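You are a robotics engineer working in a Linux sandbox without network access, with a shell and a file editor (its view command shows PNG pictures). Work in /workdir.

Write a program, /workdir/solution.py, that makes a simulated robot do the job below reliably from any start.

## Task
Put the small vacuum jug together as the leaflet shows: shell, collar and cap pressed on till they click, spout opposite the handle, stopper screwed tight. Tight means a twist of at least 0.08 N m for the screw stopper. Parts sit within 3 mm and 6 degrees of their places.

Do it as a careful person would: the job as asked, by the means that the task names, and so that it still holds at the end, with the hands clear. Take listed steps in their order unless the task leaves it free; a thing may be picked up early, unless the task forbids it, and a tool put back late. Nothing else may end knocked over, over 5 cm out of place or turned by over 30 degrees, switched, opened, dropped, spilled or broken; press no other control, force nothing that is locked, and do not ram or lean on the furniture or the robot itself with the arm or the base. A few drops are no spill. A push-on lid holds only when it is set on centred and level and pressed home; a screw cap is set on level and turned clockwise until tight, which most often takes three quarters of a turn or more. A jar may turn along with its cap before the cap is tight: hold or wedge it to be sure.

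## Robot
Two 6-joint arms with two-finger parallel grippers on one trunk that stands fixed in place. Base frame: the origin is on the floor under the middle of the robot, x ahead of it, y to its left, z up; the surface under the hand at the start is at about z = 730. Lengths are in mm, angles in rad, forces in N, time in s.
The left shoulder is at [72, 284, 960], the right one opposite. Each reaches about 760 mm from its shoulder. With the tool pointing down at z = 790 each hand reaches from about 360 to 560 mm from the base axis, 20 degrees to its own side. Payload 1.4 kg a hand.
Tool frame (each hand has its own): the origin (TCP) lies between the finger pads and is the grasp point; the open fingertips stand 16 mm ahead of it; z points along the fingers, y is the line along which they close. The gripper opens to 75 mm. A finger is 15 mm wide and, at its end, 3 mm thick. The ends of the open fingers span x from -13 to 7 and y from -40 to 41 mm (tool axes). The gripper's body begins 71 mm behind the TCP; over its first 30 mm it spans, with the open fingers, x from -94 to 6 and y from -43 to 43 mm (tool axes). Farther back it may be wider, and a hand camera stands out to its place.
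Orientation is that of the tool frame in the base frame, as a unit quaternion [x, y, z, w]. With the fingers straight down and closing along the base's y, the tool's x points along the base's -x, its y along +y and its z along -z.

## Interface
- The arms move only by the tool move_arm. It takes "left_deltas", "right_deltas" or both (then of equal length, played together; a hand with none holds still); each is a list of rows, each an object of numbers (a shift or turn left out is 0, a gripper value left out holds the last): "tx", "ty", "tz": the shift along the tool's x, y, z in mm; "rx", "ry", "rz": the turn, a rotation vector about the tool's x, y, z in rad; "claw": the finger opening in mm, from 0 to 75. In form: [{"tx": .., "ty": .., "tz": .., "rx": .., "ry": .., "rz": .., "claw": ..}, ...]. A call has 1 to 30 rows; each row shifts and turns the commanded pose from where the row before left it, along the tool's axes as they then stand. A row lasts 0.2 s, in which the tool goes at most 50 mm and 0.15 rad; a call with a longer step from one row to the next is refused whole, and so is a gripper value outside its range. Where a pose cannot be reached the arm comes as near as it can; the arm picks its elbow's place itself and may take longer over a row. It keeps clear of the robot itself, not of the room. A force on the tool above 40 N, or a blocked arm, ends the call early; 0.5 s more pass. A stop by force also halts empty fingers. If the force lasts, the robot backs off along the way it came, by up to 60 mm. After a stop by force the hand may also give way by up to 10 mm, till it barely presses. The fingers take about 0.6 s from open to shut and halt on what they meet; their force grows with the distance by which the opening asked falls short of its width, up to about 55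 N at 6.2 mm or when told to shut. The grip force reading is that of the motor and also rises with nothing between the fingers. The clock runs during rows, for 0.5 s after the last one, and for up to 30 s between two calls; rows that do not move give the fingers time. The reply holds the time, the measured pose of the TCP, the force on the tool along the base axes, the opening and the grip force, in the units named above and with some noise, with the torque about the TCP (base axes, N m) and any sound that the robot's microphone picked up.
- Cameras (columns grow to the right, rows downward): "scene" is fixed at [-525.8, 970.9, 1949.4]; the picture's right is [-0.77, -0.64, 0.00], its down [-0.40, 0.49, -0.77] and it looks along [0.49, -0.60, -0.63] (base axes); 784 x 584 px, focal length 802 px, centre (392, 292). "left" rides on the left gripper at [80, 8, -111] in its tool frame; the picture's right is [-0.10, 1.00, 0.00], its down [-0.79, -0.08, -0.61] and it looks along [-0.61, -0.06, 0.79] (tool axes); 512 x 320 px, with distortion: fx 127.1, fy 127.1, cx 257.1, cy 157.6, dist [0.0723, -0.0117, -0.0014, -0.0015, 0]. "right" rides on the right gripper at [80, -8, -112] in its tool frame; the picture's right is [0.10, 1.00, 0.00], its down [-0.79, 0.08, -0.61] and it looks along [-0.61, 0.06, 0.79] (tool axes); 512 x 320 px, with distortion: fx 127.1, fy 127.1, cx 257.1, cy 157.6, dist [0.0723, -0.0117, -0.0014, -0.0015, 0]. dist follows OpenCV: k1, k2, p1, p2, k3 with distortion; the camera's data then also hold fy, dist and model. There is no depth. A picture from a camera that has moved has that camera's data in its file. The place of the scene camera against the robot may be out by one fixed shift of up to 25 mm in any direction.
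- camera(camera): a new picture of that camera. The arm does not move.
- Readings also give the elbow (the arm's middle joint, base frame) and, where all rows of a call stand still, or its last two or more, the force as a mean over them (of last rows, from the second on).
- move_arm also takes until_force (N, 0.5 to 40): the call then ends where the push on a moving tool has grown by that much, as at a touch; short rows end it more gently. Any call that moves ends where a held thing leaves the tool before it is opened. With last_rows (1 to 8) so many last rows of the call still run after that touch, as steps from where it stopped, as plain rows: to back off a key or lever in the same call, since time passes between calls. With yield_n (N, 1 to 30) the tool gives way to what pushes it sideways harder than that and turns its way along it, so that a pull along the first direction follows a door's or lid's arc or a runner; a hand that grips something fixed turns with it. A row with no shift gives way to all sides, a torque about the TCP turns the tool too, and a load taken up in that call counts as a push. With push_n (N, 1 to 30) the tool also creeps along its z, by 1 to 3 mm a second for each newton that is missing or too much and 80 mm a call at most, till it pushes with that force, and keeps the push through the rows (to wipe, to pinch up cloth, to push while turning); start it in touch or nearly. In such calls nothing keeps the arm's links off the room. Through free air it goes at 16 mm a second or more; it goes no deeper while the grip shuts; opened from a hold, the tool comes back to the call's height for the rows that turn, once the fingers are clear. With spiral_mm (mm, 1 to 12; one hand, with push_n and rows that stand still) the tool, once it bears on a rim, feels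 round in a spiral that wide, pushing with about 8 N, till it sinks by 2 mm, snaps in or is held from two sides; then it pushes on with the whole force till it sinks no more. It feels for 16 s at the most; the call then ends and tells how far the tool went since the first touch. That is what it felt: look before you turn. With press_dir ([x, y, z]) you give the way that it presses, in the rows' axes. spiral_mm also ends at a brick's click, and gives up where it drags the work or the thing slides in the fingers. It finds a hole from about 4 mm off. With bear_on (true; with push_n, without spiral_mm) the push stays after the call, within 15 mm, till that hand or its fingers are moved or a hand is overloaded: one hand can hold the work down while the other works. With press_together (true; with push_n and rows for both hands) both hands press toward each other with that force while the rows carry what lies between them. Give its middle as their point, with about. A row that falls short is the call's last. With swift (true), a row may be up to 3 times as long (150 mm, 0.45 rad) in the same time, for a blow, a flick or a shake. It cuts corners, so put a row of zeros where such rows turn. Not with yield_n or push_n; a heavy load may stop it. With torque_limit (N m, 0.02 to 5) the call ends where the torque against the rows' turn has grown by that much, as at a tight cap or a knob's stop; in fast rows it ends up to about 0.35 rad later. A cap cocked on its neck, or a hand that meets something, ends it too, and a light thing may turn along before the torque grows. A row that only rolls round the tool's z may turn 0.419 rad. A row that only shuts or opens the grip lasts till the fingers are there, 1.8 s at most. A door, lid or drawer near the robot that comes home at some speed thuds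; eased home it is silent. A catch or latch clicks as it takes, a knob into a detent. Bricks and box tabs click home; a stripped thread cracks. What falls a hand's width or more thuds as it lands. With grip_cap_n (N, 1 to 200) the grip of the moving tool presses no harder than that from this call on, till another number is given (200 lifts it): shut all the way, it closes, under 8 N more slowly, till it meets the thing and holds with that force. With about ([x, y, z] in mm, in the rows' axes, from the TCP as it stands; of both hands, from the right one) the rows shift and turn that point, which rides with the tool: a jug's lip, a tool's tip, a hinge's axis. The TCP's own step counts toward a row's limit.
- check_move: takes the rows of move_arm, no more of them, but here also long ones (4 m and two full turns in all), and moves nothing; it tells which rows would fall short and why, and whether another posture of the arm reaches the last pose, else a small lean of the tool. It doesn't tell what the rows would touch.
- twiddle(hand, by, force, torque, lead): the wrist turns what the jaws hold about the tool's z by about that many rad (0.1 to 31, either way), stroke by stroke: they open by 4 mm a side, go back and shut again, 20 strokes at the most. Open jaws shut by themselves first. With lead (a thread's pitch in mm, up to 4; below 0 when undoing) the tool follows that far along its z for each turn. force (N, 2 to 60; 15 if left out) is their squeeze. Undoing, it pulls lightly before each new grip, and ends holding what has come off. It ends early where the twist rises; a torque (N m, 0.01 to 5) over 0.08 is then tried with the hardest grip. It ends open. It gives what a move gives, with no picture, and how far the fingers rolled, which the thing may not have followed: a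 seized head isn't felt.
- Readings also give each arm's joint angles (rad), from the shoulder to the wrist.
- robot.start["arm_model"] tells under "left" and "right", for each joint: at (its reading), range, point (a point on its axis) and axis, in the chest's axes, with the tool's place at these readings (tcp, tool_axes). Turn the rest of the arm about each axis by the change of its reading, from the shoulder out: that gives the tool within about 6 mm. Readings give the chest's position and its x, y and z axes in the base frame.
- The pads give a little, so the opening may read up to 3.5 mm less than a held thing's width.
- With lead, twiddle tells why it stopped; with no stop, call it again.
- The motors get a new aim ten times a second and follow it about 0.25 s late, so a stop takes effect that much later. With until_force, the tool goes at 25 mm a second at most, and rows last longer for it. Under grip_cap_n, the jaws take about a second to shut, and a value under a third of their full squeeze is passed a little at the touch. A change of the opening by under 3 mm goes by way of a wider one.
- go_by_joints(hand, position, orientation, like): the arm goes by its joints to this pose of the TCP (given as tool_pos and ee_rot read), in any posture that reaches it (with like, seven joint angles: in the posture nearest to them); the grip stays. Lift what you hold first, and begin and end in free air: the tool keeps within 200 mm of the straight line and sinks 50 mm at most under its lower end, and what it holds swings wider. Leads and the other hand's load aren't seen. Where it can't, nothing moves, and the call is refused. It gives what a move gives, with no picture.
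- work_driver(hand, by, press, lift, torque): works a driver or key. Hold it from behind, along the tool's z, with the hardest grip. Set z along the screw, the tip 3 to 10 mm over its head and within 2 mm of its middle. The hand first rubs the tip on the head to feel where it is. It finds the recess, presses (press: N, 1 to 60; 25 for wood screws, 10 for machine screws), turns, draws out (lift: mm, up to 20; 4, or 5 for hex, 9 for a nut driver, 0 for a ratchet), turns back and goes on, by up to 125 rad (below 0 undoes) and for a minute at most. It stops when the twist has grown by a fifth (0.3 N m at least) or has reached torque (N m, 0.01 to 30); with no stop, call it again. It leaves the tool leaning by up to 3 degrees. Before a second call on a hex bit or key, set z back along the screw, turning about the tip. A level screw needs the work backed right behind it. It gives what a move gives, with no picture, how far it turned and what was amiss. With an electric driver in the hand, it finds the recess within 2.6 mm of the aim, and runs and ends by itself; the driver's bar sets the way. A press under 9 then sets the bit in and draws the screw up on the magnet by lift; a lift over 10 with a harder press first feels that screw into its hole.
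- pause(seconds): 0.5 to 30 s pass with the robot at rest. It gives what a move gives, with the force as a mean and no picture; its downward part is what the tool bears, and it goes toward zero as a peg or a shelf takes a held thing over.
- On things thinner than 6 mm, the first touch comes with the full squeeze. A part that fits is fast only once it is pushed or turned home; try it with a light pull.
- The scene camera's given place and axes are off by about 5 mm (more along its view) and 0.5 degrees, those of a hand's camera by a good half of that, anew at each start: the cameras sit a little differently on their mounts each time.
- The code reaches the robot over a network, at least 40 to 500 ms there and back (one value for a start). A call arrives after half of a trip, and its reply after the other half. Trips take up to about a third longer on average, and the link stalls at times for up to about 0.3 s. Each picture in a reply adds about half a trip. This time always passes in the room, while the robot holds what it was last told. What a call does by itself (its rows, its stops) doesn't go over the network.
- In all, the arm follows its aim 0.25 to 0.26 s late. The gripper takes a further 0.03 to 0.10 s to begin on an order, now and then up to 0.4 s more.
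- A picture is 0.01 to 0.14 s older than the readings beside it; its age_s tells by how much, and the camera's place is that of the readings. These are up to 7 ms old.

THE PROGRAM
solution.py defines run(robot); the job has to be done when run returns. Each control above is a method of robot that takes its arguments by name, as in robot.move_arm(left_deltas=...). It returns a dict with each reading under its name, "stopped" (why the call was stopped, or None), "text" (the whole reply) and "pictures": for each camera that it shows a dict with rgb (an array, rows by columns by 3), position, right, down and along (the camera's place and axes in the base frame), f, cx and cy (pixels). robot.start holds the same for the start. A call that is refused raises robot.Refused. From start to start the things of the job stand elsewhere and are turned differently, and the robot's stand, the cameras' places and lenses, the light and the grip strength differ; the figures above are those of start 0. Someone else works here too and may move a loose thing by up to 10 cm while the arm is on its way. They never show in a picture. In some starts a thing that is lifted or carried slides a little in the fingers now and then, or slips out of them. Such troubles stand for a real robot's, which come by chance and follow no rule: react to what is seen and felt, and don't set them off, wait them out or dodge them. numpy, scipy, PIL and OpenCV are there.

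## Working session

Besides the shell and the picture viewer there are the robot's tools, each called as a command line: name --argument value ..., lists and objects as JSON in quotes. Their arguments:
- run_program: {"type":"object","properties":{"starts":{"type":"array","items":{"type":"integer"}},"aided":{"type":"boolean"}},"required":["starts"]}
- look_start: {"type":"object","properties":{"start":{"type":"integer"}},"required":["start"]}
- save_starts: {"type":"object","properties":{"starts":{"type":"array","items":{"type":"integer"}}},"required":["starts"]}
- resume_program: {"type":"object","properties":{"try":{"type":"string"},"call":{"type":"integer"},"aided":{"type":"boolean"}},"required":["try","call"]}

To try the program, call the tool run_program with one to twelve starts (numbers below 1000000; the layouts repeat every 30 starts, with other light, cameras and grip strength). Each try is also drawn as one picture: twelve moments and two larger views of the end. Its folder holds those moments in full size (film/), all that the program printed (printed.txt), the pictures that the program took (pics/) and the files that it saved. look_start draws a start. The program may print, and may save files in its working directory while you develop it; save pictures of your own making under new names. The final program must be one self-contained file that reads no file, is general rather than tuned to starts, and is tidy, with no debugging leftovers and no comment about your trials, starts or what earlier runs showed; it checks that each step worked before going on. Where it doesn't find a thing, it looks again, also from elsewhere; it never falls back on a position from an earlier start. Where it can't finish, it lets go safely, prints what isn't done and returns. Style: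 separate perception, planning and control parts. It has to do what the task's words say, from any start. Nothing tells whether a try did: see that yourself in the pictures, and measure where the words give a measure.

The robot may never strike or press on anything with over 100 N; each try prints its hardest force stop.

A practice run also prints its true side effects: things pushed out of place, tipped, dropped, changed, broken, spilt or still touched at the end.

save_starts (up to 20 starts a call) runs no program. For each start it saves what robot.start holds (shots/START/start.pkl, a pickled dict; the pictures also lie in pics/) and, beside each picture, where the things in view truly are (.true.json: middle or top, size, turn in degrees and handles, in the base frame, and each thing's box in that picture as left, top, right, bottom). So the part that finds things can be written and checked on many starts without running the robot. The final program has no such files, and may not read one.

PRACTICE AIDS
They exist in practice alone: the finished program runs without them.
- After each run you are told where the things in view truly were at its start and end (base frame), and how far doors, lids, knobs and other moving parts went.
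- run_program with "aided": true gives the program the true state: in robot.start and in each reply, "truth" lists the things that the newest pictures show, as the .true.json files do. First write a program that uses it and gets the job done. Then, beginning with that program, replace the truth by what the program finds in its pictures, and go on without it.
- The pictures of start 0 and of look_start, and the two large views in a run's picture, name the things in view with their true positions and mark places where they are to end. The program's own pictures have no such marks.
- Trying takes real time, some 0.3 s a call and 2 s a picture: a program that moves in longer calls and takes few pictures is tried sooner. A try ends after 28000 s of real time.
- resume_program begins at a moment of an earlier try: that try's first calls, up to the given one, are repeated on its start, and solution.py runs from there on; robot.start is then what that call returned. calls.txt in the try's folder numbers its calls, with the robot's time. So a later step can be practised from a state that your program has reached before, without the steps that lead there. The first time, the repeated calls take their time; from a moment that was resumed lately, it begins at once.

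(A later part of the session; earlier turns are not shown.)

```bash
cd /workdir; for d in runs/048_start21[4-9] runs/048_start22*; do echo "== $d"; grep -E "#|trouble|CRASH" $d/out.txt | grep -vE "#found|#recovered|#layout|#   \|" | cut -c1-130; done
```

```text
== runs/048_start214
[31] #RIG lets cap fall from 93 tilt 109
[42] #fell  cap(336,-83 z730-745 y58 t180)
[50] #examine cap true tilt 180 age 0 0.80/t179/82 0.67/t0/87 0.30/t90/58 0.29/t89/-124 0.28/t89/-104 0.27/t89/44 0.27/t90/75 0.24
[50] #turn cap 2.3 right pitch 46 az -45
[67] #turned cap tilt 89
[73] #examine cap true tilt 180 age 0 0.75/t179/31 0.61/t0/37 0.30/t90/43 0.30/t89/-103 0.30/t90/75 0.29/t90/31 0.28/t90/62 0.27/t
[73] #turn cap 2.2 right pitch 46 az 15
[92] #turned cap tilt 90
[98] #examine cap true tilt 90 age 0 0.73/t90/88 0.73/t90/88 0.71/t90/-90 0.49/t90/102 0.42/t90/-76 0.41/t89/-103 0.23/t0/146 0.21
[98] #turn cap 4.0 left pitch 52 az -91
[120] #turned cap tilt 0
[128] #examine cap true tilt 0 age 0 0.66/t0/30 0.41/t179/34 0.28/t90/28 0.28/t89/179 0.28/t89/11 0.28/t89/-165 0.26/t90/45 0.25/t
[128] #STOOD cap  cap(424,-70 z730-745 y29 t0)
[142] #RIG lets infuser fall from 46 tilt 78
[177] trouble in recover stopped in row 8 (left hand): the arm was blocked; the commanded pose is now the measured one  infu(325,1
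[177] trouble stopped in row 8 (left hand): the arm was blocked; the commanded pose is now the measured one  infu(325,1 z721-777 y
[217] #fell  infu(325,1 z721-777 y30 t85)
[217] trouble cannot find the infuser  infu(325,1 z721-777 y30 t85)
[258] #fell  infu(325,1 z721-777 y30 t85)
[258] trouble cannot find the infuser  infu(325,1 z721-777 y30 t85)
[258] #GAVE UP infuser
[267] #RIG pushed shell
[310] #fell  shel(311,183 z679-856 y-29 t94)
[310] trouble cannot find the shell  shel(311,183 z679-856 y-29 t94)
[352] #fell  shel(311,183 z679-856 y-29 t94)
[352] trouble cannot find the shell  shel(311,183 z679-856 y-29 t94)
[394] #fell  shel(311,183 z679-856 y-29 t94)
[403] #examine shell true tilt 94 age 0 0.26/t94/165 0.26/t94/29 0.25/t94/150 0.24/t94/180 0.21/t94/-165 0.21/t0/0 0.18/t94/-120 0
[403] trouble unclear  shel(311,183 z679-856 y-29 t94)
[403] #GAVE UP shell
== runs/048_start215
[33] #RIG failed kdir/rig.py", line 24, in let_fall
    j.go(h,best[1]); j.p('#RIG lets',name,'fall from',int(best[0]),'tilt',int(W.pose(name).tilt/DEG))
[55] #fell  seal(386,-50 z730-740 y-73 t0)
[61] #examine seal true tilt 0 age 0 0.83/t0/77 0.67/t179/-127 0.30/t88/-148 0.30/t89/26 0.27/t89/17 0.27/t88/-163 0.23/t88/-178 0
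[61] #STOOD seal  seal(386,-50 z730-740 y-73 t0)
[75] #RIG lets collar fall from 43 tilt 90
[86] #fell  coll(574,-302 z708-801 y-146 t90)
[93] #examine collar true tilt 90 age 0 0.83/t90/-56 0.82/t90/-56 0.81/t89/123 0.34/t90/132 0.26/t179/-95 0.26/t89/-65 0.22/t0/132
[93] #turn collar 17.4 right pitch -17 az 123
[114] #turned collar tilt 90
[120] #examine collar true tilt 90 age 0 0.85/t90/-36 0.79/t89/143 0.78/t90/143 0.28/t90/-16 0.28/t179/-40 0.24/t90/-51 0.20/t0/14
[120] #turn collar 16.4 right pitch 1 az -36
[138] #turned collar tilt 90
[144] #examine collar true tilt 90 age 0 0.84/t90/-93 0.82/t90/-94 0.73/t90/86 0.73/t90/86 0.47/t90/-81 0.34/t0/168 0.33/t179/-34 
[144] #turn collar 2.4 right pitch 46 az 86
[165] #turned collar tilt 0
[171] #examine collar true tilt 0 age 0 0.84/t0/19 0.83/t179/152 0.34/t90/-10 0.31/t89/13 0.29/t89/0 0.27/t90/72 0.25/t90/-166 0.2
[171] #STOOD collar  coll(582,-193 z730-771 y132 t0)
[178] #RIG pushed liner
[186] #fell  line(418,81 z723-817 y52 t90)
[195] #examine liner true tilt 90 age 0 0.31/t90/-112 0.26/t0/131 0.22/t90/119 0.21/t90/180 0.21/t90/29 0.18/t90/-150 0.17/t90/-16
[195] trouble unclear  line(418,81 z723-817 y52 t90)
[211] #fell  line(418,81 z723-817 y52 t90)
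[218] #examine liner true tilt 90 age 0 0.32/t90/31 0.31/t89/-89 0.28/t90/85 0.23/t89/-78 0.22/t0/0 0.21/t90/28 0.19/t89/82 0.19/t
[218] trouble unclear  line(418,81 z723-817 y52 t90)
[263] #fell  line(418,81 z723-817 y52 t90)
[263] trouble cannot find the liner  line(418,81 z723-817 y52 t90)
[263] #GAVE UP liner
== runs/048_start216
[27] #RIG failed )
[33] #fell  stop(762,-93 z730-757 y166 t0)
[40] #examine stopper true tilt 0 age 0 0.76/t0/-12 0.54/t179/-143 0.34/t90/-12 0.30/t90/-29 0.27/t90/134 0.25/t89/154 0.23/t90/16
[40] #STOOD stopper  stop(762,-93 z730-757 y166 t0)
[54] #RIG lets collar fall from 112 tilt 119
[70] #fell  coll(388,148 z730-771 y-162 t180)
[76] #examine collar true tilt 180 age 0 0.83/t179/-42 0.67/t0/138 0.33/t90/-28 0.29/t90/150 0.26/t90/-15 0.25/t89/-120 0.25/t89/1
[76] #turn collar 0.6 left pitch -41 az -135
[95] #turned collar tilt 90
[101] #examine collar true tilt 90 age 0 0.82/t89/-90 0.70/t90/89 0.31/t89/-115 0.30/t89/69 0.30/t89/102 0.26/t179/9 0.26/t90/-53 
[101] #turn collar 1.1 right pitch 49 az 89
[124] #turned collar tilt 0
[133] #examine collar true tilt 0 age 0 0.82/t0/178 0.78/t179/-3 0.39/t90/-29 0.30/t89/-60 0.27/t89/-150 0.25/t89/119 0.25/t90/43 
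[133] #STOOD collar  coll(399,120 z730-771 y57 t0)
[148] #RIG lets cap fall from 97 tilt 119
[164] #fell  cap(549,-184 z730-745 y-65 t180)
[171] #examine cap true tilt 180 age 0 0.79/t179/22 0.67/t0/31 0.25/t89/177 0.22/t90/-165 0.21/t90/14 0.20/t90/165 0.11/t89/79 0.1
[171] #turn cap 2.2 right pitch 46 az -45
[189] #turned cap tilt 89
[195] #examine cap true tilt 90 age 0 0.76/t90/100 0.75/t90/100 0.70/t90/-77 0.63/t90/-79 0.38/t89/-102 0.31/t89/123 0.25/t0/128 0
[195] #turn cap 4.1 left pitch 52 az -79
[220] #turned cap tilt 0
[228] #examine cap true tilt 0 age 0 0.81/t0/61 0.40/t179/55 0.26/t89/-149 0.25/t90/29 0.24/t89/-118 0.23/t90/59 0.23/t89/-137 0.1
[228] #STOOD cap  cap(465,-40 z730-745 y-91 t0)
== runs/048_start217
[29] #RIG lets stopper fall from 102 tilt 88
[40] #fell  stop(401,-339 z730-757 y31 t0)
[47] #examine stopper true tilt 0 age 0 0.78/t0/168 0.45/t179/142 0.24/t89/-163 0.24/t90/-151 0.24/t90/138 0.22/t89/176 0.22/t89/1
[47] #STOOD stopper  stop(401,-339 z730-757 y31 t0)
[60] #RIG lets seal fall from 124 tilt 119
[73] #fell  seal(252,-323 z730-741 y132 t180)
[79] #examine seal true tilt 180 age 0 0.77/t179/98 0.75/t0/-64 0.36/t88/-133 0.35/t88/-119 0.32/t89/29 0.31/t89/58 0.29/t88/43 0.
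[79] #turn seal 4.2 right pitch -38 az -75
[98] #turned seal tilt 89
[106] #examine seal true tilt 180 age 0 0.76/t179/93 0.75/t0/-21 0.41/t89/72 0.39/t89/-113 0.39/t89/-135 0.38/t89/-107 0.37/t88/63
[106] #turn seal 5.4 right pitch 49 az 75
[126] #turned seal tilt 89
[132] #examine seal true tilt 90 age 0 0.80/t89/116 0.79/t89/117 0.62/t89/-63 0.43/t89/-72 0.39/t88/-48 0.31/t88/132 0.27/t0/-178 
[132] #turn seal 4.4 left pitch 52 az -63
[157] #turned seal tilt 0
[165] #examine seal true tilt 0 age 0 0.83/t0/-31 0.65/t179/-107 0.31/t89/83 0.30/t88/-88 0.29/t89/-71 0.27/t88/-108 0.22/t89/77 0
[165] #STOOD seal  seal(249,-165 z730-740 y-4 t0)
[177] #RIG lets infuser fall from 96 tilt 78
[188] #fell  infu(427,-89 z723-776 y30 t85)
[195] #examine infuser true tilt 85 age 0 0.81/t84/-90 0.47/t85/166 0.45/t85/87 0.43/t179/29 0.41/t85/-28 0.40/t84/145 0.37/t0/0 0
[195] #turn infuser 0.1 right pitch 34 az 89
[212] #turned infuser tilt 0
[218] #examine infuser true tilt 0 age 0 0.69/t0/143 0.43/t179/-126 0.32/t85/0 0.30/t84/-178 0.28/t84/166 0.27/t85/-15 0.26/t85/14
[218] #STOOD infuser  infu(419,-136 z730-810 y134 t0)
[223] #RIG pushed shell
[233] #fell  shel(350,363 z730-878 y-89 t0)
[241] #examine shell true tilt 0 age 0 0.68/t0/18 0.22/t94/-59 0.21/t94/-45 0.21/t94/90 0.20/t94/119 0.19/t94/75 0.15/t94/-105 0.1
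[241] #STOOD shell  shel(350,363 z730-878 y-89 t0)
== runs/048_start218
[29] #RIG lets cap fall from 113 tilt 108
[42] #fell  cap(389,-269 z730-745 y32 t180)
[50] #examine cap true tilt 180 age 0 0.75/t179/-4 0.71/t0/-23 0.32/t90/44 0.31/t90/-133 0.30/t90/62 0.23/t90/29 0.14/t90/135 0.13
[50] #turn cap 2.1 right pitch 46 az 75
[68] #turned cap tilt 90
[74] #examine cap true tilt 90 age 0 0.77/t90/72 0.77/t90/72 0.69/t90/-106 0.69/t90/-106 0.47/t90/87 0.47/t89/-92 0.31/t0/124 0.27
[74] #turn cap 5.5 left pitch 52 az -107
[101] #turned cap tilt 0
[109] #examine cap true tilt 0 age 0 0.81/t0/-23 0.43/t179/-28 0.22/t90/-135 0.21/t90/31 0.19/t90/-150 0.19/t89/14 0.18/t90/-105 0
[109] #STOOD cap  cap(377,-200 z730-745 y36 t0)
[123] #RIG lets infuser fall from 85 tilt 80
[140] #fell  infu(461,-57 z718-781 y-1 t85)
[147] #examine infuser true tilt 85 age 0 0.77/t84/-94 0.63/t84/-98 0.44/t85/72 0.39/t85/-120 0.38/t85/108 0.36/t180/0 0.36/t85/10
[147] #turn infuser 0.3 right pitch 22 az 85
[165] #turned infuser tilt 0
[171] #examine infuser true tilt 0 age 0 0.78/t0/-120 0.38/t179/30 0.34/t85/31 0.31/t85/46 0.31/t85/-135 0.28/t85/-75 0.28/t85/-15
[171] #STOOD infuser  infu(483,-99 z730-810 y-151 t0)
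[177] #RIG pushed shell
[192] #fell  shel(500,362 z681-856 y24 t94)
[200] #examine shell true tilt 94 age 0 0.66/t93/-63 0.22/t94/-93 0.22/t94/45 0.21/t94/-165 0.21/t94/29 0.21/t0/0 0.20/t94/-90 0.1
[200] trouble no arm can take the fallen shell  shel(500,362 z681-856 y24 t94)
[211] #fell  shel(500,362 z681-856 y24 t94)
[217] #examine shell true tilt 94 age 0 0.50/t93/-62 0.26/t93/-42 0.25/t94/-75 0.24/t94/29 0.21/t94/-135 0.20/t94/-15 0.19/t94/-15
[217] trouble no arm can take the fallen shell  shel(500,362 z681-856 y24 t94)
[239] #fell  shel(500,362 z681-856 y24 t94)
[246] #examine shell true tilt 94 age 0 0.61/t94/-61 0.36/t93/-106 0.36/t93/-52 0.30/t93/-71 0.21/t93/104 0.19/t0/0 0.18/t94/-11 0
[246] trouble no arm can take the fallen shell  shel(500,362 z681-856 y24 t94)
[246] #GAVE UP shell
== runs/048_start219
[36] #RIG lets seal fall from 106 tilt 120
[47] #fell  seal(367,-131 z730-741 y-165 t180)
[55] #examine seal true tilt 180 age 0 0.66/t179/124 0.62/t0/-57 0.22/t89/-32 0.21/t88/159 0.20/t89/-15 0.20/t89/134 0.19/t89/-60 
[55] #turn seal 5.0 right pitch 49 az 59
[73] #turned seal tilt 89
[79] #examine seal true tilt 90 age 0 0.70/t89/140 0.68/t89/140 0.49/t89/-40 0.39/t89/-33 0.27/t88/170 0.22/t88/-16 0.11/t180/0 0.
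[79] #turn seal 2.9 right pitch 52 az -39
[100] #turned seal tilt 0
[106] #examine seal true tilt 0 age 0 0.79/t0/-82 0.56/t179/90 0.26/t89/179 0.24/t88/163 0.23/t89/151 0.22/t88/-30 0.20/t89/-15 0.
[106] #STOOD seal  seal(355,-168 z730-740 y-179 t0)
[119] #RIG lets collar fall from 84 tilt 88
[130] #fell  coll(502,-125 z708-801 y-134 t90)
[136] #examine collar true tilt 90 age 0 0.57/t90/137 0.54/t90/-44 0.48/t89/-50 0.35/t90/-32 0.34/t89/148 0.30/t179/-18 0.24/t90/1
[136] #turn collar 0.5 right pitch 49 az -42
[156] #turned collar tilt 0
[162] #examine collar true tilt 0 age 0 0.74/t0/-160 0.73/t179/8 0.35/t90/26 0.33/t90/-154 0.32/t90/15 0.28/t90/-165 0.28/t90/-1 0
[162] #STOOD collar  coll(498,-163 z730-771 y132 t0)
[167] #RIG pushed liner
[175] #fell  line(580,239 z717-823 y24 t90)
[182] #examine liner true tilt 90 age 0 0.27/t89/-89 0.23/t90/89 0.22/t90/105 0.21/t90/-135 0.21/t90/63 0.18/t0/0 0.18/t90/-107 0.
[182] trouble unclear  line(580,239 z717-823 y24 t90)
[196] #fell  line(580,239 z717-823 y24 t90)
[202] #examine liner true tilt 90 age 0 0.27/t89/-51 0.20/t89/-75 0.18/t90/-45 0.17/t90/90 0.15/t90/-90 0.14/t90/119 0.11/t90/105 
[202] trouble unclear  line(580,239 z717-823 y24 t90)
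[227] #fell  line(580,239 z717-823 y24 t90)
[233] #examine liner true tilt 90 age 0 0.58/t89/-65 0.30/t89/-75 0.27/t90/-15 0.26/t90/-90 0.21/t90/-105 0.17/t0/0 0.16/t90/119 0
[233] #turn liner 1.8 left pitch 25 az -65
[249] #swing 0 -> 41  line(564,225 z778-962 y1 t43)
[260] #turned liner tilt 0
[268] #examine liner true tilt 0 age 0 0.63/t0/83 0.22/t90/12 0.19/t89/1 0.14/t90/-120 0.13/t90/-15 0.13/t90/-90 0.12/t90/45 0.12/
[268] #STOOD liner  line(551,328 z730-880 y4 t0)
== runs/048_start220
[32] #RIG lets stopper fall from 106 tilt 120
[46] #fell  stop(320,93 z730-757 y115 t180)
[52] #examine stopper true tilt 180 age 0 0.82/t179/-174 0.54/t0/160 0.31/t89/133 0.29/t89/119 0.23/t90/151 0.23/t90/166 0.23/t90/
[52] #turn stopper 1.4 left pitch 49 az -90
[70] #turned stopper tilt 90
[76] #examine stopper true tilt 90 age 0 0.84/t90/-118 0.67/t89/61 0.59/t89/68 0.45/t90/-80 0.40/t89/-97 0.36/t90/106 0.29/t179/47
[76] #turn stopper 1.9 left pitch -41 az -118
[96] #turned stopper tilt 0
[102] #examine stopper true tilt 0 age 0 0.81/t0/37 0.44/t179/100 0.28/t89/173 0.28/t89/164 0.28/t89/152 0.25/t90/137 0.24/t89/-22
[102] #STOOD stopper  stop(343,91 z730-757 y-168 t0)
[120] #RIG lets collar fall from 163 tilt 119
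[130] #fell  coll(444,-132 z730-771 y88 t180)
[137] #examine collar true tilt 180 age 0 0.81/t179/33 0.66/t0/-152 0.35/t90/-9 0.34/t90/166 0.33/t90/-31 0.33/t90/8 0.27/t90/-123
[137] #turn collar 0.6 right pitch -41 az 119
[159] #turned collar tilt 90
[165] #examine collar true tilt 90 age 0 0.86/t90/96 0.86/t90/96 0.80/t90/96 0.69/t90/-82 0.68/t90/-83 0.46/t90/109 0.29/t0/-28 0.
[165] #turn collar 2.3 left pitch 49 az -83
[188] #turned collar tilt 0
[196] #examine collar true tilt 0 age 0 0.83/t179/-10 0.80/t0/179 0.23/t89/-82 0.23/t90/-43 0.22/t90/106 0.20/t89/123 0.18/t89/-54
[196] #WRONG REST
[196] #STOOD collar  coll(553,-14 z730-771 y-29 t0)
[210] #RIG lets cap fall from 126 tilt 120
[221] #fell  cap(426,-119 z730-745 y-109 t180)
[227] #examine cap true tilt 180 age 0 0.75/t179/-29 0.57/t0/0 0.35/t89/-178 0.32/t89/164 0.26/t90/-165 0.25/t90/-137 0.23/t90/45 
[227] #turn cap 2.3 right pitch 46 az -59
[246] #turned cap tilt 90
[252] #examine cap true tilt 180 age 0 0.73/t179/55 0.50/t0/21 0.30/t89/-118 0.30/t90/45 0.28/t90/58 0.26/t90/74 0.26/t90/-89 0.25
[252] #turn cap 2.3 right pitch 46 az 90
[272] #turned cap tilt 90
[278] #examine cap true tilt 90 age 0 0.63/t90/100 0.56/t90/-76 0.42/t89/-89 0.40/t90/91 0.39/t90/119 0.38/t89/-55 0.20/t180/0 0.1
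[278] #turn cap 4.2 left pitch 52 az -79
[300] #turned cap tilt 0
[308] #examine cap true tilt 0 age 0 0.57/t0/107 0.33/t179/110 0.21/t89/44 0.21/t89/-166 0.20/t89/-152 0.20/t90/29 0.19/t90/0 0.18
[308] #STOOD cap  cap(392,-162 z730-745 y-136 t0)
== runs/048_start221
[32] #RIG lets stopper fall from 79 tilt 87
[41] #fell  stop(518,123 z719-795 y134 t90)
[47] #examine stopper true tilt 90 age 0 0.76/t89/-136 0.74/t89/-137 0.65/t89/43 0.65/t89/43 0.51/t90/36 0.41/t89/-121 0.30/t0/170
[47] #turn stopper 1.5 left pitch -41 az -136
[68] #turned stopper tilt 0
[76] #examine stopper true tilt 0 age 0 0.71/t0/-178 0.41/t179/123 0.35/t89/-150 0.31/t89/-136 0.31/t90/-86 0.27/t89/-120 0.23/t89
[76] #STOOD stopper  stop(534,115 z730-757 y-97 t0)
[92] #RIG lets seal fall from 119 tilt 120
[105] #fell  seal(316,431 z730-741 y-34 t180)
[111] #examine seal true tilt 180 age 0 0.77/t179/151 0.68/t0/-33 0.34/t89/-131 0.33/t88/-147 0.32/t89/44 0.31/t89/61 0.30/t89/-16
[111] #turn seal 4.6 left pitch -38 az -45
[129] #turned seal tilt 89
[136] #examine seal true tilt 90 age 0 0.83/t89/-42 0.70/t88/-39 0.61/t89/138 0.33/t89/152 0.32/t88/121 0.31/t89/-58 0.22/t179/-10
[136] #turn seal 4.7 left pitch -41 az -42
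[156] #turned seal tilt 0
[162] #examine seal true tilt 0 age 0 0.80/t0/-30 0.57/t179/-175 0.22/t88/-87 0.19/t89/-105 0.19/t89/89 0.19/t89/-59 0.17/t89/-72 
[162] #STOOD seal  seal(358,390 z730-740 y-95 t0)
[179] #RIG lets infuser fall from 80 tilt 78
[226] #fell  infu(515,-164 z724-774 y44 t85)
[226] trouble cannot find the infuser  infu(515,-164 z724-774 y44 t85)
[266] #fell  infu(515,-164 z724-774 y44 t85)
[266] trouble cannot find the infuser  infu(515,-164 z724-774 y44 t85)
[308] #fell  infu(515,-164 z724-774 y44 t85)
[308] trouble cannot find the infuser  infu(515,-164 z724-774 y44 t85)
[308] #GAVE UP infuser
[318] #RIG pushed shell
[341] #fell  shel(290,477 z681-856 y152 t94)
[348] #examine shell true tilt 94 age 0 0.78/t94/-120 0.34/t94/-132 0.26/t94/-90 0.24/t94/-105 0.22/t93/46 0.19/t94/0 0.14/t0/0 0.
[348] #turn shell 1.6 left pitch 4 az 59
[356] trouble the fingers do not hold the shell  shel(290,477 z681-856 y152 t94)
[367] #fell  shel(290,477 z681-856 y152 t94)
[373] #examine shell true tilt 94 age 0 0.80/t94/-119 0.30/t94/-66 0.23/t94/-30 0.21/t94/59 0.21/t94/-135 0.20/t94/30 0.19/t94/90 
[373] #turn shell 3.7 left pitch 4 az 60
[381] trouble the fingers do not hold the shell  shel(290,477 z681-856 y151 t94)
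[425] #fell  shel(290,476 z681-856 y151 t94)
[433] #examine shell true tilt 94 age 0 0.78/t94/-120 0.31/t93/-135 0.25/t94/-105 0.17/t94/-90 0.17/t0/0 0.15/t94/90 0.13/t94/180 
[433] #turn shell 5.3 left pitch 4 az 59
[441] trouble the fingers do not hold the shell  shel(291,476 z681-856 y151 t94)
[441] #GAVE UP shell
```

```bash
cd /workdir; wc -l src/*.py; cat src/g_job.py
```

```text
   428 src/a_model.py
   283 src/b_world.py
   232 src/c_fit.py
   261 src/d_find.py
   528 src/e_plan.py
   232 src/f_control.py
   648 src/g_job.py
  2612 total


# ======================================================================================
# Job
# ======================================================================================

SEEN = 0.22
SURVEY = 7
ATTEMPTS = 8
STEPS = list(PARTS)[1:]
FAULTS = (Trouble, ArithmeticError, LookupError, RuntimeError, ValueError)
SEATED = [0.7, 0.7, 0.3, 0.4 * DEG, 0.4 * DEG, 2 * DEG]
PRESSES = (4, 8, 12, 16, 21, 26)
LAID_ON = {"collar": 4, "stopper": Thread.DEPTH + 4.5}  # height above the seat at which the fingers let go
SEARCH = [(0, 0), (0, 0)] + [r * np.array([np.cos(2.4 * k), np.sin(2.4 * k)]) for k, r in enumerate(np.linspace(0.7, 2.4, 10))]


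class Job:
    """The leaflet's steps."""

    def __init__(self, robot):
        self.world = World(robot.start)
        self.arms = Arms(robot, self.world)
        self.screwed, self.fitted, self.done, self.hushed = Thread(), [], [], 0

    # ---- looking

    def look(self, *cameras):
        """Takes pictures into the filter. Gives, for each part in view, how well they bear it out."""
        support = {}
        for camera in cameras:
            for name, (value, _) in fit_picture(self.world, self.arms.picture(camera), list(self.world.parent)).items():
                support[name] = max(value, support.get(name, 0))
        return support

    def confirm(self, name, *cameras):
        support = self.look(*cameras)
        if support.get(name, 0) < SEEN:
            raise Trouble("the %s is not where it should be" % name)
        return support

    def check_hold(self, name, hand, *cameras, slide=1.0):
        """Measures anew how the part lies in the fingers."""
        self.feel_hold(name, hand)
        self.world.loosen(name, slide * np.array([1, 0.1, 1, 0.3 * DEG, 1.2 * DEG, 0.3 * DEG]), PINCH)
        if name == "shell":
            self.world.loosen_turn(name, slide * 1.3 * DEG)
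        support = self.look(*cameras, hand)
        if support.get(name, 0) < SEEN:
            self.find_swing(name, hand)
            raise Trouble("the %s does not lie in the fingers as it did" % name)
        return support

    def find_swing(self, name, hand):
        """Looks how far a held part has swung about the line between the fingers."""
        world, picture, memory = self.world, self.arms.picture(hand), self.world.memory()
        world.put(name, hand, best_swing(world, picture, name, PINCH), [2, 0.6, 2, DEG, 3 * DEG, DEG])
        if fit_picture(world, picture, [name]).get(name, [0])[0] < 2 * SEEN:
            world.recall(memory)

    def outlooks(self, search):
        """Takes the cameras to one place after another, and names the camera that is ready."""
        world, arms = self.world, self.arms
        for hand in HANDS:
            self.park(hand)
        yield "scene"
        for hand in HANDS:
            yield from (hand for q in survey_postures(world, hand) if arms.travel(hand, q))
            self.park(hand)
        for _ in range(8):
            point = search.next_place()
            hand = min(HANDS, key=lambda h: np.linalg.norm(point - world.kin[h].base))
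            self.park(OTHER[hand])
            points = point + 40 * np.vstack([np.eye(3)[:2], -np.eye(3)[:2]])
            if any(arms.travel(hand, q) for q in viewpoints(world, hand, points, distance=260, elevation=60 * DEG)):
                yield hand

    def find(self, *cameras, pictures=1):
        """Looks till the place of every part is known: first with the cameras as they stand, then from elsewhere."""
        world, search = self.world, Search(self.world)
        for camera in itertools.chain(cameras, self.outlooks(search)):
            search.add(self.arms.picture(camera))
            if len(search.album) >= pictures and not world.missing():
                break
        search.refit(fine=True)
        world.known = np.vstack([world.known] + [world.pose(name).p[:2] for name in world.loose()])

    def find_jug(self):
        """Looks for the jug round the place where it stood."""
        largest = max(self.world.jug(), key=lambda name: SHAPES[name].bound)
        if self.look("scene", *HANDS).get(largest, 0) < SEEN:
            for hand in HANDS:
                self.park(hand)
            self.world.loosen("foot", [45, 45, 0, 0, 0, 0])
            self.look("scene", *HANDS)

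    def feel_hold(self, name, hand):
        if self.world.gaps[hand] < SHUT or abs(self.world.gaps[hand] - PARTS[name].width + 1) > 3.5:
            raise Trouble("the fingers do not hold the %s" % name)

    def watch(self, hand, points, busy, elevation):
        """Brings a hand's camera to where it sees the points well, clear of the other arm's postures `busy`."""
        world, other = self.world, OTHER[hand]
        keep_off = np.vstack([world.arm_balls(other, Joints(q), OPEN) for q in busy])
        across = (world.tool(other, Joints(busy[-1])) @ world.mount[other]).p - points.mean(0)
        distance = 125 + 0.55 * np.ptp(points[:, 2])
        any(self.arms.travel(hand, q) for q in viewpoints(world, hand, points, across, keep_off, distance, elevation))

    def watch_seat(self, name, hand, busy):
        seat, ring = seat_of(self.world, name).p, 28 * np.vstack([np.eye(3)[:2], -np.eye(3)[:2]])
        top = np.clip(headroom(self.world, name) + 14, 0, 30) + SHAPES[name].height
        self.watch(hand, np.vstack([seat + ring, seat + ring + UP * top]), busy, (35 if name == "collar" else 20) * DEG)

    def close_views(self, name, *elevations):
        """Takes the nearer hand's camera to a part, each time from another side, and names it when it is there."""
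        world, across = self.world, None
        for elevation in elevations:
            points = placed(world.pose(name), SHAPES[name].balls())[:, :3]
            hand = min(HANDS, key=lambda h: np.linalg.norm(points.mean(0) - world.kin[h].base))
            self.park(OTHER[hand])
            any(self.arms.travel(hand, q) for q in viewpoints(world, hand, points, across, distance=190, elevation=elevation * DEG))
            yield hand
            across = (world.tool(hand) @ world.mount[hand]).p - points.mean(0)

    def need(self, name):
        if name in self.world.missing():
            raise Trouble("cannot find the " + name)

    def inspect(self, name):
        """Looks at a part from near by till its handle or spout is found."""
        self.need(name)
        views = self.close_views(name, 60, 60, 60)
        while name in self.world.votes:
            if (hand := next(views, None)) is None:
                raise Trouble("it is not clear which way the %s is turned" % name)
            self.confirm(name, hand)

    def examine(self, name):
        """Finds out how a fallen part has come to rest."""
        self.need(name)
        if choose_rest(self.world, [self.arms.picture(hand) for hand in self.close_views(name, 55, 30, 40)], name) < 2 * SEEN:
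            raise Trouble("it is not clear how the %s lies" % name)

    # ---- moving

    def go(self, hand, goal, then=()):
        """Travels to a posture; the other arm first makes room for it and for the postures `then`."""
        world, other = self.world, OTHER[hand]
        load = Room(world, hand).load
        mine = np.vstack([np.vstack([world.arm_balls(hand, Joints(q), OPEN), placed(world.tool(hand, Joints(q)), load)])
                          for q in [*np.linspace(self.arms.read(hand), goal, 5)[1:], *then]])
        if ball_gap(mine, world.arm_balls(other)) < 35:
            self.park(other)
        if not self.arms.travel(hand, goal):
            self.park(other)
            if not self.arms.travel(hand, goal, (22, 12, 6)):
                raise Trouble("no free way for the %s arm" % hand)

    def park(self, hand):
        if sweep(self.arms.read(hand), parked(self.world, hand)) > 30:
            self.arms.travel(hand, parked(self.world, hand), (22, 12, 6))

    def holding_at(self, name, hand, pose):
        """The tool's pose that gives the held part this pose."""
        return pose @ self.world.relative(hand, name)

    # ---- handling

    def grip(self, name, move, force=FIRM):
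        world, arms, hand = self.world, self.arms, move.hand

        def at(lift=0.0):
            return move.tool(name, world.pose(name)).shifted(UP * lift)

        q = arms.posture(hand, at())
        arms.fingers(hand, opening(name))
        self.go(hand, Room(world, hand).raised(q, SHAPES[name].height - PARTS[name].tip + 30), [q])
        world.loosen(name, [2, 2, 0, 0, 0, 0])
        self.confirm(name, hand)
        arms.follow(hand, [arms.posture(hand, at(lift)) for lift in (25, 17, 9)], 12)
        arms.settle(hand, at(6), rounds=1)
        self.confirm(name, hand)
        world.failed[hand].append(q)
        if not arms.settle(hand, at(), within=1.2) and np.linalg.norm(world.tool(hand).apply(PINCH) - at().apply(PINCH)) > 5:
            raise Trouble("the hand does not get to the %s" % name)
        arms.fingers(hand, 0, force)
        self.feel_hold(name, hand)
        tool, pose = world.tool(hand), world.pose(name)
        aside = (tool.local(pose.apply(UP * PARTS[name].tip))[1] + PARTS[name].aside) * tool.R[:, 1]
        world.put(name, hand, pose.shifted(-aside), [0.3, 0.6, 0.3, 0.2 * DEG, 0.2 * DEG, 1.5 * DEG])
        world.loosen(name, [1.2, 0, 1.2, 0.7 * DEG, 1.2 * DEG, 0.7 * DEG], PINCH)

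    def take(self, name, move):
        arms, hand = self.arms, move.hand
        self.grip(name, move)
        arms.weight[hand] = PARTS[name].weight
        arms.follow(hand, [Room(self.world, hand).raised(arms.read(hand), 28)], 6)
        self.check_hold(name, hand)

    def let_go(self, name, hand, parent):
        world, arms = self.world, self.arms
        arms.weight[hand] = 0
        arms.relax(hand)
        pose = world.pose(name)
        arms.fingers(hand, opening(name))
        world.put(name, parent, pose, [1.5, 1.5, 2, 2 * DEG, 2 * DEG, 3 * DEG])
        room, q = Room(world, hand), arms.read(hand)
        arms.follow(hand, [room.raised(q, h) for h in np.linspace(0, SHAPES[name].height - PARTS[name].tip + 28, 5)[1:]], 7)

    def put_down(self, name, hand, goal):
        """Puts the held part on the table."""
        world, arms = self.world, self.arms
        q = arms.posture(hand, self.holding_at(name, hand, goal))
        self.go(hand, Room(world, hand).raised(q, 28), [q])
        with contextlib.suppress(Trouble):
            self.check_hold(name, hand, slide=3)
        arms.settle(hand, self.holding_at(name, hand, goal.shifted(UP * 12)), within=2.5)
        for _ in range(3):
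            arms.glide(hand, self.holding_at(name, hand, goal.shifted(-2 * UP)))
            if world.pose(name).p[2] < goal.p[2] + 1:
                break
        self.let_go(name, hand, None)
        pose = world.pose(name)
        attitude = rot(UP * rotvec(pose.R @ goal.R.T)[2]) @ goal.R
        world.put_on_table(name, resting(name, middle_of(name, pose)[:2], attitude), 2)
        if name not in world.fallen:
            self.confirm(name, hand)

    # ---- setting a part on the jug

    def over_seat(self, name, turn, height):
        seat = seat_of(self.world, name)
        return Pose(seat.p + UP * height, seat.R if name == "collar" else turn)

    def height(self, name):
        return self.world.pose(name).p[2] - seat_of(self.world, name).p[2]

    def past(self, name, gate):
        """From the gate to the part's point that has to pass it."""
        own, other, level = gate
        return self.world.pose(name).apply(UP * own) - self.world.pose(other).apply(UP * level)

    def bring(self, name, hand, turn):
        """Holds the part over the jug, with the other hand's camera looking on."""
        world, arms = self.world, self.arms
        clear = headroom(world, name) + 14
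        high, low = (arms.posture(hand, self.holding_at(name, hand, self.over_seat(name, turn, h))) for h in (clear, 0))
        self.go(hand, high, [low])
        self.feel_hold(name, hand)
        self.watch_seat(name, OTHER[hand], [high, low])
        support = self.check_hold(name, hand, OTHER[hand], slide=3)
        if max(support.get(other, 0) for other in world.jug()) < SEEN:
            raise Trouble("the jug is not where it stood")
        if self.past(name, PARTS[name].gates[0])[2] > 20:
            arms.settle(hand, self.holding_at(name, hand, self.over_seat(name, turn, clear - 4)), world.relative(name, hand).p, 1.5)

    def tap(self, name, hand, turn, gate, offset, free, look):
        """Aims the part at a gate from a little above, and dips it in."""
        world, arms = self.world, self.arms
        own, other, level = gate

        def start():
            goal = self.over_seat(name, turn, 0)
            goal.p = world.pose(other).apply(UP * level) + np.append(offset, -own)
            return arms.dipped(hand, arms.posture(hand, self.holding_at(name, hand, goal)), -7)

        def miss():
            _, points, axes = world.true_chain(hand, world.joints[hand])
            course = np.cross(axes[1], world.pose(name).apply(UP * own) - points[1])
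            away = self.past(name, gate)
            return np.linalg.norm((away - course * away[2] / course[2])[:2] - offset) + max(0, abs(away[2] - 7) - 4)

        if self.past(name, gate)[2] > 12:
            arms.glide(hand, world.tool(hand, Joints(start())))
        elif self.past(name, gate)[2] < 3:
            arms.dip(hand, self.past(name, gate)[2] - 6)
        if look:
            arms.sway(hand, [start()], learn=0.6 * free)
            self.check_hold(name, hand, OTHER[hand])
        for turn_no in range(8):
            if miss() < (0.4 if free else 0.8) + 0.06 * turn_no:
                break
            arms.sway(hand, [start()], learn=0.45 if free else 0.2)
        for _ in range(2):
            arms.dip(hand, self.past(name, gate)[2] + 6)
            if self.past(name, gate)[2] < -3:
                break

    def thread(self, name, hand, turn):
        """Takes the part through its gates."""
        gates = PARTS[name].gates
        misses = dict.fromkeys(gates, 0)
        while ahead := [gate for gate in gates if self.past(name, gate)[2] > -3]:
            gate = ahead[0]
            if misses[gate] == len(SEARCH):
                raise Trouble("the %s does not go on the %s" % (name, gate[1]))
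            if misses[gate]:
                self.jostle(gate[1])
            self.tap(name, hand, turn, gate, np.array(SEARCH[misses[gate]]), gate is gates[0], gate is gates[0] or misses[gate])
            self.feel_hold(name, hand)
            misses[gate] += 1

    def jostle(self, name):
        """Allows for what a touch may have done to the jug."""
        self.world.loosen("foot", [0.7, 0.7, 0, 0, 0, 0.5 * DEG])
        if name == "liner":
            self.world.loosen(name, [0.2, 0.2, 0, 0.3 * DEG, 0.3 * DEG, 0])

    def sink(self, name, hand, turn, level=-2):
        """Lowers the part till it rests, or to a level above its seat."""
< truncated lines 319-335 >
...f.arms.heard)

    @property
    def clicked(self):
        return "snap" in self.arms.heard[self.hushed:]

    @property
    def gaping(self):
        """Whether a joint that should hold by now has not clicked, or has popped apart since."""
        return sum(PARTS[name].clicks for name in self.fitted) > self.arms.heard.count("snap") - self.arms.heard.count("pop")

    def set_on(self, name, hand, turn):
        """Takes the held part to its place. Stopper and collar are only laid on, and centre themselves."""
        self.bring(name, hand, turn)
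        self.listen()
        self.thread(name, hand, turn)
        if name in LAID_ON:
            self.sink(name, hand, turn, LAID_ON[name])
        else:
            self.push_home(name, hand, turn)
        self.let_go(name, hand, PARTS[name].on)
        self.jostle(None)
        self.check_set(name, hand, OTHER[hand])

    def push_home(self, name, hand, turn):
        self.sink(name, hand, turn)
        if PARTS[name].clicks:
            if not self.press(name, hand, PRESSES):
                raise Trouble("the %s did not click" % name)
        else:
            if self.height(name) > 1.5:
                self.press(name, hand, (3,))
            self.check_hold(name, hand, OTHER[hand])
            if self.height(name) > 3.5:
                raise Trouble("the %s does not go down to its place" % name)

    def check_set(self, name, *cameras):
        return self.check_thread(Thread.DEPTH, *cameras) if name == "stopper" else self.check_seat(name, *cameras)

    def spout_error(self):
        return abs(wrap(self.world.pose("collar").yaw - seat_of(self.world, "collar").yaw))

    def aim_spout(self, hand):
        """Turns the held collar, which lies loose on the neck, till its spout is opposite the handle."""
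        for _ in range(3):
            if self.spout_error() > 1.2 * DEG and not self.clicked:
                self.arms.glide(hand, self.holding_at("collar", hand, self.over_seat("collar", None, 2)))

    def check_thread(self, height, *cameras):
        """Measures how high the stopper stands on its thread."""
        world, seat = self.world, seat_of(self.world, "stopper")
        world.put("stopper", "collar", seat.shifted(UP * height), [0.8, 0.8, 2, 1.5 * DEG, 1.5 * DEG, 0])
        self.confirm("stopper", *cameras)
        if world.pose("stopper").tilt > 4 * DEG or self.height("stopper") > Thread.DEPTH + 2.5:
            raise Trouble("the stopper does not sit on its thread")
        return self.height("stopper")

    def stroke(self, hand, pitch, azimuths, thread):
        """Grips the stopper and turns it till the wrist's range ends or it is tight. Gives the last azimuth."""
        world, arms, azimuth, grip = self.world, self.arms, azimuths[0], thread.grip
        arms.settle(hand, stopper_grasp(world, azimuth, pitch, thread.height), rounds=4)
        arms.fingers(hand, 0, grip)
        self.feel_hold("stopper", hand)
        while azimuth > azimuths[-1] + 0.5 * DEG and thread.grip < grip + 3 and not (thread.tight or self.gaping):
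            step = min(thread.step, azimuth - azimuths[-1])
            azimuth -= step
            arms.weight[hand] = -thread.bearing
            arms.follow(hand, [arms.posture(hand, stopper_grasp(world, azimuth, pitch, thread.height - 1))], 12)
            thread.note(step, arms.twist(hand, world.pose("stopper").p))
        arms.weight[hand] = 0
        arms.relax(hand)
        arms.fingers(hand, opening("stopper"))
        self.jostle(None)
        return azimuth

    def screw(self):
        """Screws the stopper down stroke by stroke. The hand comes and goes in the middle of its range."""
        world, arms, thread = self.world, self.arms, self.screwed
        hand, pitch, azimuths = plan_strokes(world)
        azimuth = middle = azimuths[len(azimuths) // 2]

        def swing(start, end):
            return [arms.posture(hand, stopper_grasp(world, between, pitch, thread.height + 3))
                    for between in np.linspace(start, end, 2 + int(abs(end - start) / (12 * DEG)))]

        busy, low = swing(azimuths[0], azimuths[-1]), swing(middle, middle)[0]
        arms.fingers(hand, opening("stopper"))
        self.go(hand, Room(world, hand).raised(low, 45), busy)
        self.watch_seat("stopper", OTHER[hand], busy[::2] + [low])
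        self.check_thread(thread.height, hand, OTHER[hand])
        arms.settle(hand, stopper_grasp(world, middle, pitch, thread.height + 24), within=2.5, rounds=3)
        arms.line(hand, stopper_grasp(world, middle, pitch, thread.height + 3))
        while not (thread.tight or self.gaping):
            if thread.turned > 3 * thread.TURNS:
                raise Trouble("the stopper does not get tight")
            arms.follow(hand, swing(azimuth, azimuths[0]), 20)
            thread.seen(self.check_thread(thread.height, hand, OTHER[hand]))
            azimuth = self.stroke(hand, pitch, azimuths, thread)
        arms.follow(hand, swing(azimuth, middle), 20)
        arms.follow(hand, [Room(world, hand).raised(arms.read(hand), height) for height in (15, 30, 45)], 8)
        if not thread.tight:
            raise Trouble("a joint of the jug has come apart")
        world.put("stopper", "collar", seat_of(world, "stopper"), [0.8, 0.8, 2, 1.5 * DEG, 1.5 * DEG, 0])
        self.check_seat("stopper", hand, OTHER[hand])

    def check_seat(self, name, *cameras):
        """Makes sure that the part sits in its place, and from then on takes it to be there."""
        world, part = self.world, PARTS[name]
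        self.confirm(name, *cameras)
        pose, seat = world.pose(name), seat_of(world, name)
        if np.linalg.norm(pose.p - seat.p) > 3.5 or pose.tilt > 4 * DEG:
            raise Trouble("the %s does not sit in its place" % name)
        world.put(name, part.on, Pose(np.append((pose.p + seat.p)[:2] / 2, seat.p[2]), rot(UP * pose.yaw)), SEATED)

    def fit(self, name):
        if name in self.world.jug():
            return self.reseat(name)
        for needed in (name, "collar") if name == "shell" else (name,):
            self.inspect(needed)
        for _ in range(3):
            move, last = plan_move(self.world, name)
            self.take(name, move)
            if last:
                return self.set_on(name, move.hand, move.goal.R)
            self.put_down(name, move.hand, move.goal)
        raise Trouble("the %s cannot be brought to the jug" % name)

    def place_foot(self):
        self.inspect("foot")
        move = plan_site(self.world)
        if move is not None:
            self.take("foot", move)
            self.put_down("foot", move.hand, move.goal)

    # ---- putting things right

    def withdraw(self, name, hand):
        """Lifts a held part straight off the jug."""
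        world = self.world
        if name not in world.jug() and "foot" in world.jug() and PARTS[name].on in world.parent:
            lift = headroom(world, name) + 14 - self.height(name)
            if lift > 0 and np.linalg.norm((world.pose(name).p - seat_of(world, name).p)[:2]) < 40:
                self.arms.relax(hand)
                self.arms.glide(hand, world.tool(hand).shifted(UP * lift))

    def turn_over(self, name):
        """Gives a fallen part a quarter turn: a light one by the wrist, a heavy one swings upright in a loose grip."""
        world, arms, heavy = self.world, self.arms, PARTS[name].heavy
        world.votes.pop(name, None)
        cost, move = turning_grip(world, name, world.pose(name))
        if not np.isfinite(cost):
            raise Trouble("no arm can take the fallen " + name)
        hand = move.hand
        self.grip(name, move, 14 if heavy else FIRM)
        arms.weight[hand] = PARTS[name].weight
        room, q = Room(world, hand), arms.read(hand)
        arms.follow(hand, [room.raised(q, h) for h in np.linspace(0, SHAPES[name].height if heavy else 28, 6)[1:]], 6)
        if heavy:
            arms.fingers(hand, 0, FIRM)
            world.put(name, hand, hanging(world, name, PINCH), [3, 0.6, 3, DEG, 5 * DEG, DEG])
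            self.find_swing(name, hand)
        self.check_hold(name, hand, slide=2)
        self.put_down(name, hand, plan_set_aside(world, name, hand))

    def stand_up(self, name):
        for _ in range(5):
            self.examine(name)
            if self.world.pose(name).upright:
                self.world.doubt_lug(name)
                return self.world.fallen.discard(name)
            self.turn_over(name)
        raise Trouble("the %s does not stay upright" % name)

    def reseat(self, name):
        """Looks again at a part that was let go on the jug; if it does not sit right, it is set on anew."""
        world, part, support = self.world, PARTS[name], 0
        world.loosen(name, [2, 2, 3, 4 * DEG, 4 * DEG, 2 * DEG])
        for hand in HANDS:
            self.park(OTHER[hand])
            self.watch_seat(name, hand, [self.arms.read(OTHER[hand])])
            support = max(support, self.look(hand).get(name, 0))
        if name == "stopper" and self.screwed.turned:
            return None
        with contextlib.suppress(Trouble):
            return self.check_set(name, hand)
        if part.clicks and self.clicked:
            return world.put(name, part.on, self.over_seat(name, rot(UP * world.pose(name).yaw), 0), SEATED)
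        if support < SEEN:
            world.lose(name)
            raise Trouble("the %s is not on the jug" % name)
        move = plan_regrip(world, name, world.pose(name))
        self.grip(name, move)
        self.arms.weight[move.hand] = part.weight
        self.withdraw(name, move.hand)
        return self.set_on(name, move.hand, move.goal.R)

    def press_shoulder(self):
        """Presses the shell on the foot with the open fingertips, beside the collar."""
        world, arms = self.world, self.arms
        pose = seat_of(world, "collar").shifted(-44 * UP)
        move = plan_regrip(world, "collar", pose)
        hand, tool = move.hand, grasp("collar", pose, move.azimuth, move.pitch)
        top = max(world.pose(name).p[2] + SHAPES[name].height for name in world.jug())
        above = tool.shifted(UP * (top + 15 - pose.p[2] - PARTS["collar"].tip))
        arms.fingers(hand, OPEN)
        self.go(hand, Room(world, hand).raised(arms.posture(hand, tool), above.p[2] - tool.p[2]), [arms.posture(hand, tool)])
        self.confirm("shell", hand)
        arms.settle(hand, above, rounds=2)
        self.listen()
        arms.glide(hand, tool)
        self.press("shell", hand, PRESSES[:3])
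        arms.relax(hand)
        arms.glide(hand, above)

    def fasten(self, name):
        """Grips a part that lies on the jug, turns it right and presses it home."""
        world = self.world
        world.loosen(name, [1, 1, 1, DEG, DEG, 6 * DEG])
        world.doubt_lug(name, 50 * DEG)
        self.inspect(name)
        move = plan_regrip(world, name, world.pose(name))
        self.grip(name, move, 15)
        self.listen()
        if name == "collar":
            self.aim_spout(move.hand)
        self.press(name, move.hand, PRESSES[:4])
        self.let_go(name, move.hand, PARTS[name].on)
        self.jostle(None)
        self.check_seat(name, move.hand)

    def close_joints(self):
        """The clicks and pops tell whether a joint is open, but not which: presses one after the other home."""
        for name in ("cap", "collar", "shell"):
            if name in self.fitted and self.gaping:
                self.press_shoulder() if name == "shell" else self.fasten(name)
        if self.gaping:
            raise Trouble("a joint of the jug is not fast")

    def free_hands(self):
        """Puts down what a hand still holds, and takes both hands up and away from the parts."""
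        world, arms = self.world, self.arms
        for hand in HANDS:
            if world.gaps[hand] < SHUT or hand not in world.parent.values():
                arms.weight[hand] = 0
            arms.relax(hand)
            for name in [name for name, parent in world.parent.items() if parent == hand]:
                if world.gaps[hand] < SHUT:
                    world.lose(name)
                elif name in self.fitted or PARTS[name].clicks and self.clicked and self.height(name) < 4:
                    self.let_go(name, hand, PARTS[name].on)
                else:
                    self.withdraw(name, hand)
                    self.find_jug() if len(world.jug()) > 1 else self.find(hand, OTHER[hand], "scene")
                    self.put_down(name, hand, plan_set_aside(world, name, hand))
            if SHUT < world.gaps[hand] < OPEN - 2:
                arms.fingers(hand, min(OPEN, world.gaps[hand] + 16))
            room = Room(world, hand)
            if room.clearance(arms.read(hand)) < 10:
                arms.follow(hand, [room.raised(arms.read(hand), height) for height in (15, 30, 45)], 8)
            arms.fingers(hand, OPEN)

    def recover(self, name, attempt):
        """After a trouble: frees the hands, and finds out anew where the jug and the part are."""
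        world, afresh = self.world, attempt % 3 == 0
        self.free_hands()
        if afresh:
            world.doubt()
        if len(world.jug()) > 1:
            self.find_jug()
        if name in world.loose() + world.missing():
            world.lose(name) if attempt > 1 else world.forget(name)
        self.find(*sorted(HANDS, key=lambda hand: world.tool(hand).p[2]), "scene", pictures=SURVEY + 3 if afresh else 1)

    # ---- the whole job

    def step(self, name):
        self.find("scene")
        self.close_joints()
        if name == "buffer":
            self.place_foot()
        if name not in self.fitted:
            if name in self.world.fallen:
                self.stand_up(name)
            self.fit(name)
            if name == "stopper":
                self.screw()
            self.fitted.append(name)
        self.close_joints()
        self.done.append(name)

    def insist(self, name):
        """Does a step, and after a trouble puts things right and tries again."""
        self.world.failed = {hand: [] for hand in HANDS}
        for attempt in range(ATTEMPTS):
            try:
                if attempt:
                    self.recover(name, attempt)
                return self.step(name)
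            except FAULTS as trouble:
                print("Trouble with the %s: %s" % (name, trouble))
        raise Trouble("gave up on the " + name)

    def clear_hands(self):
        for action in self.free_hands, *(functools.partial(self.park, hand) for hand in HANDS):
            with contextlib.suppress(*FAULTS):
                action()

    def work(self):
        self.find(pictures=SURVEY)
        for name in STEPS:
            self.insist(name)


def run(robot):
    job = Job(robot)
    try:
        job.work()
    except FAULTS as trouble:
        print("Stopped: %s" % trouble)
    job.clear_hands()
    left = [name for name in STEPS if name not in job.done]
    print("Not done: " + ", ".join(left) if left else "The jug is put together.")
```

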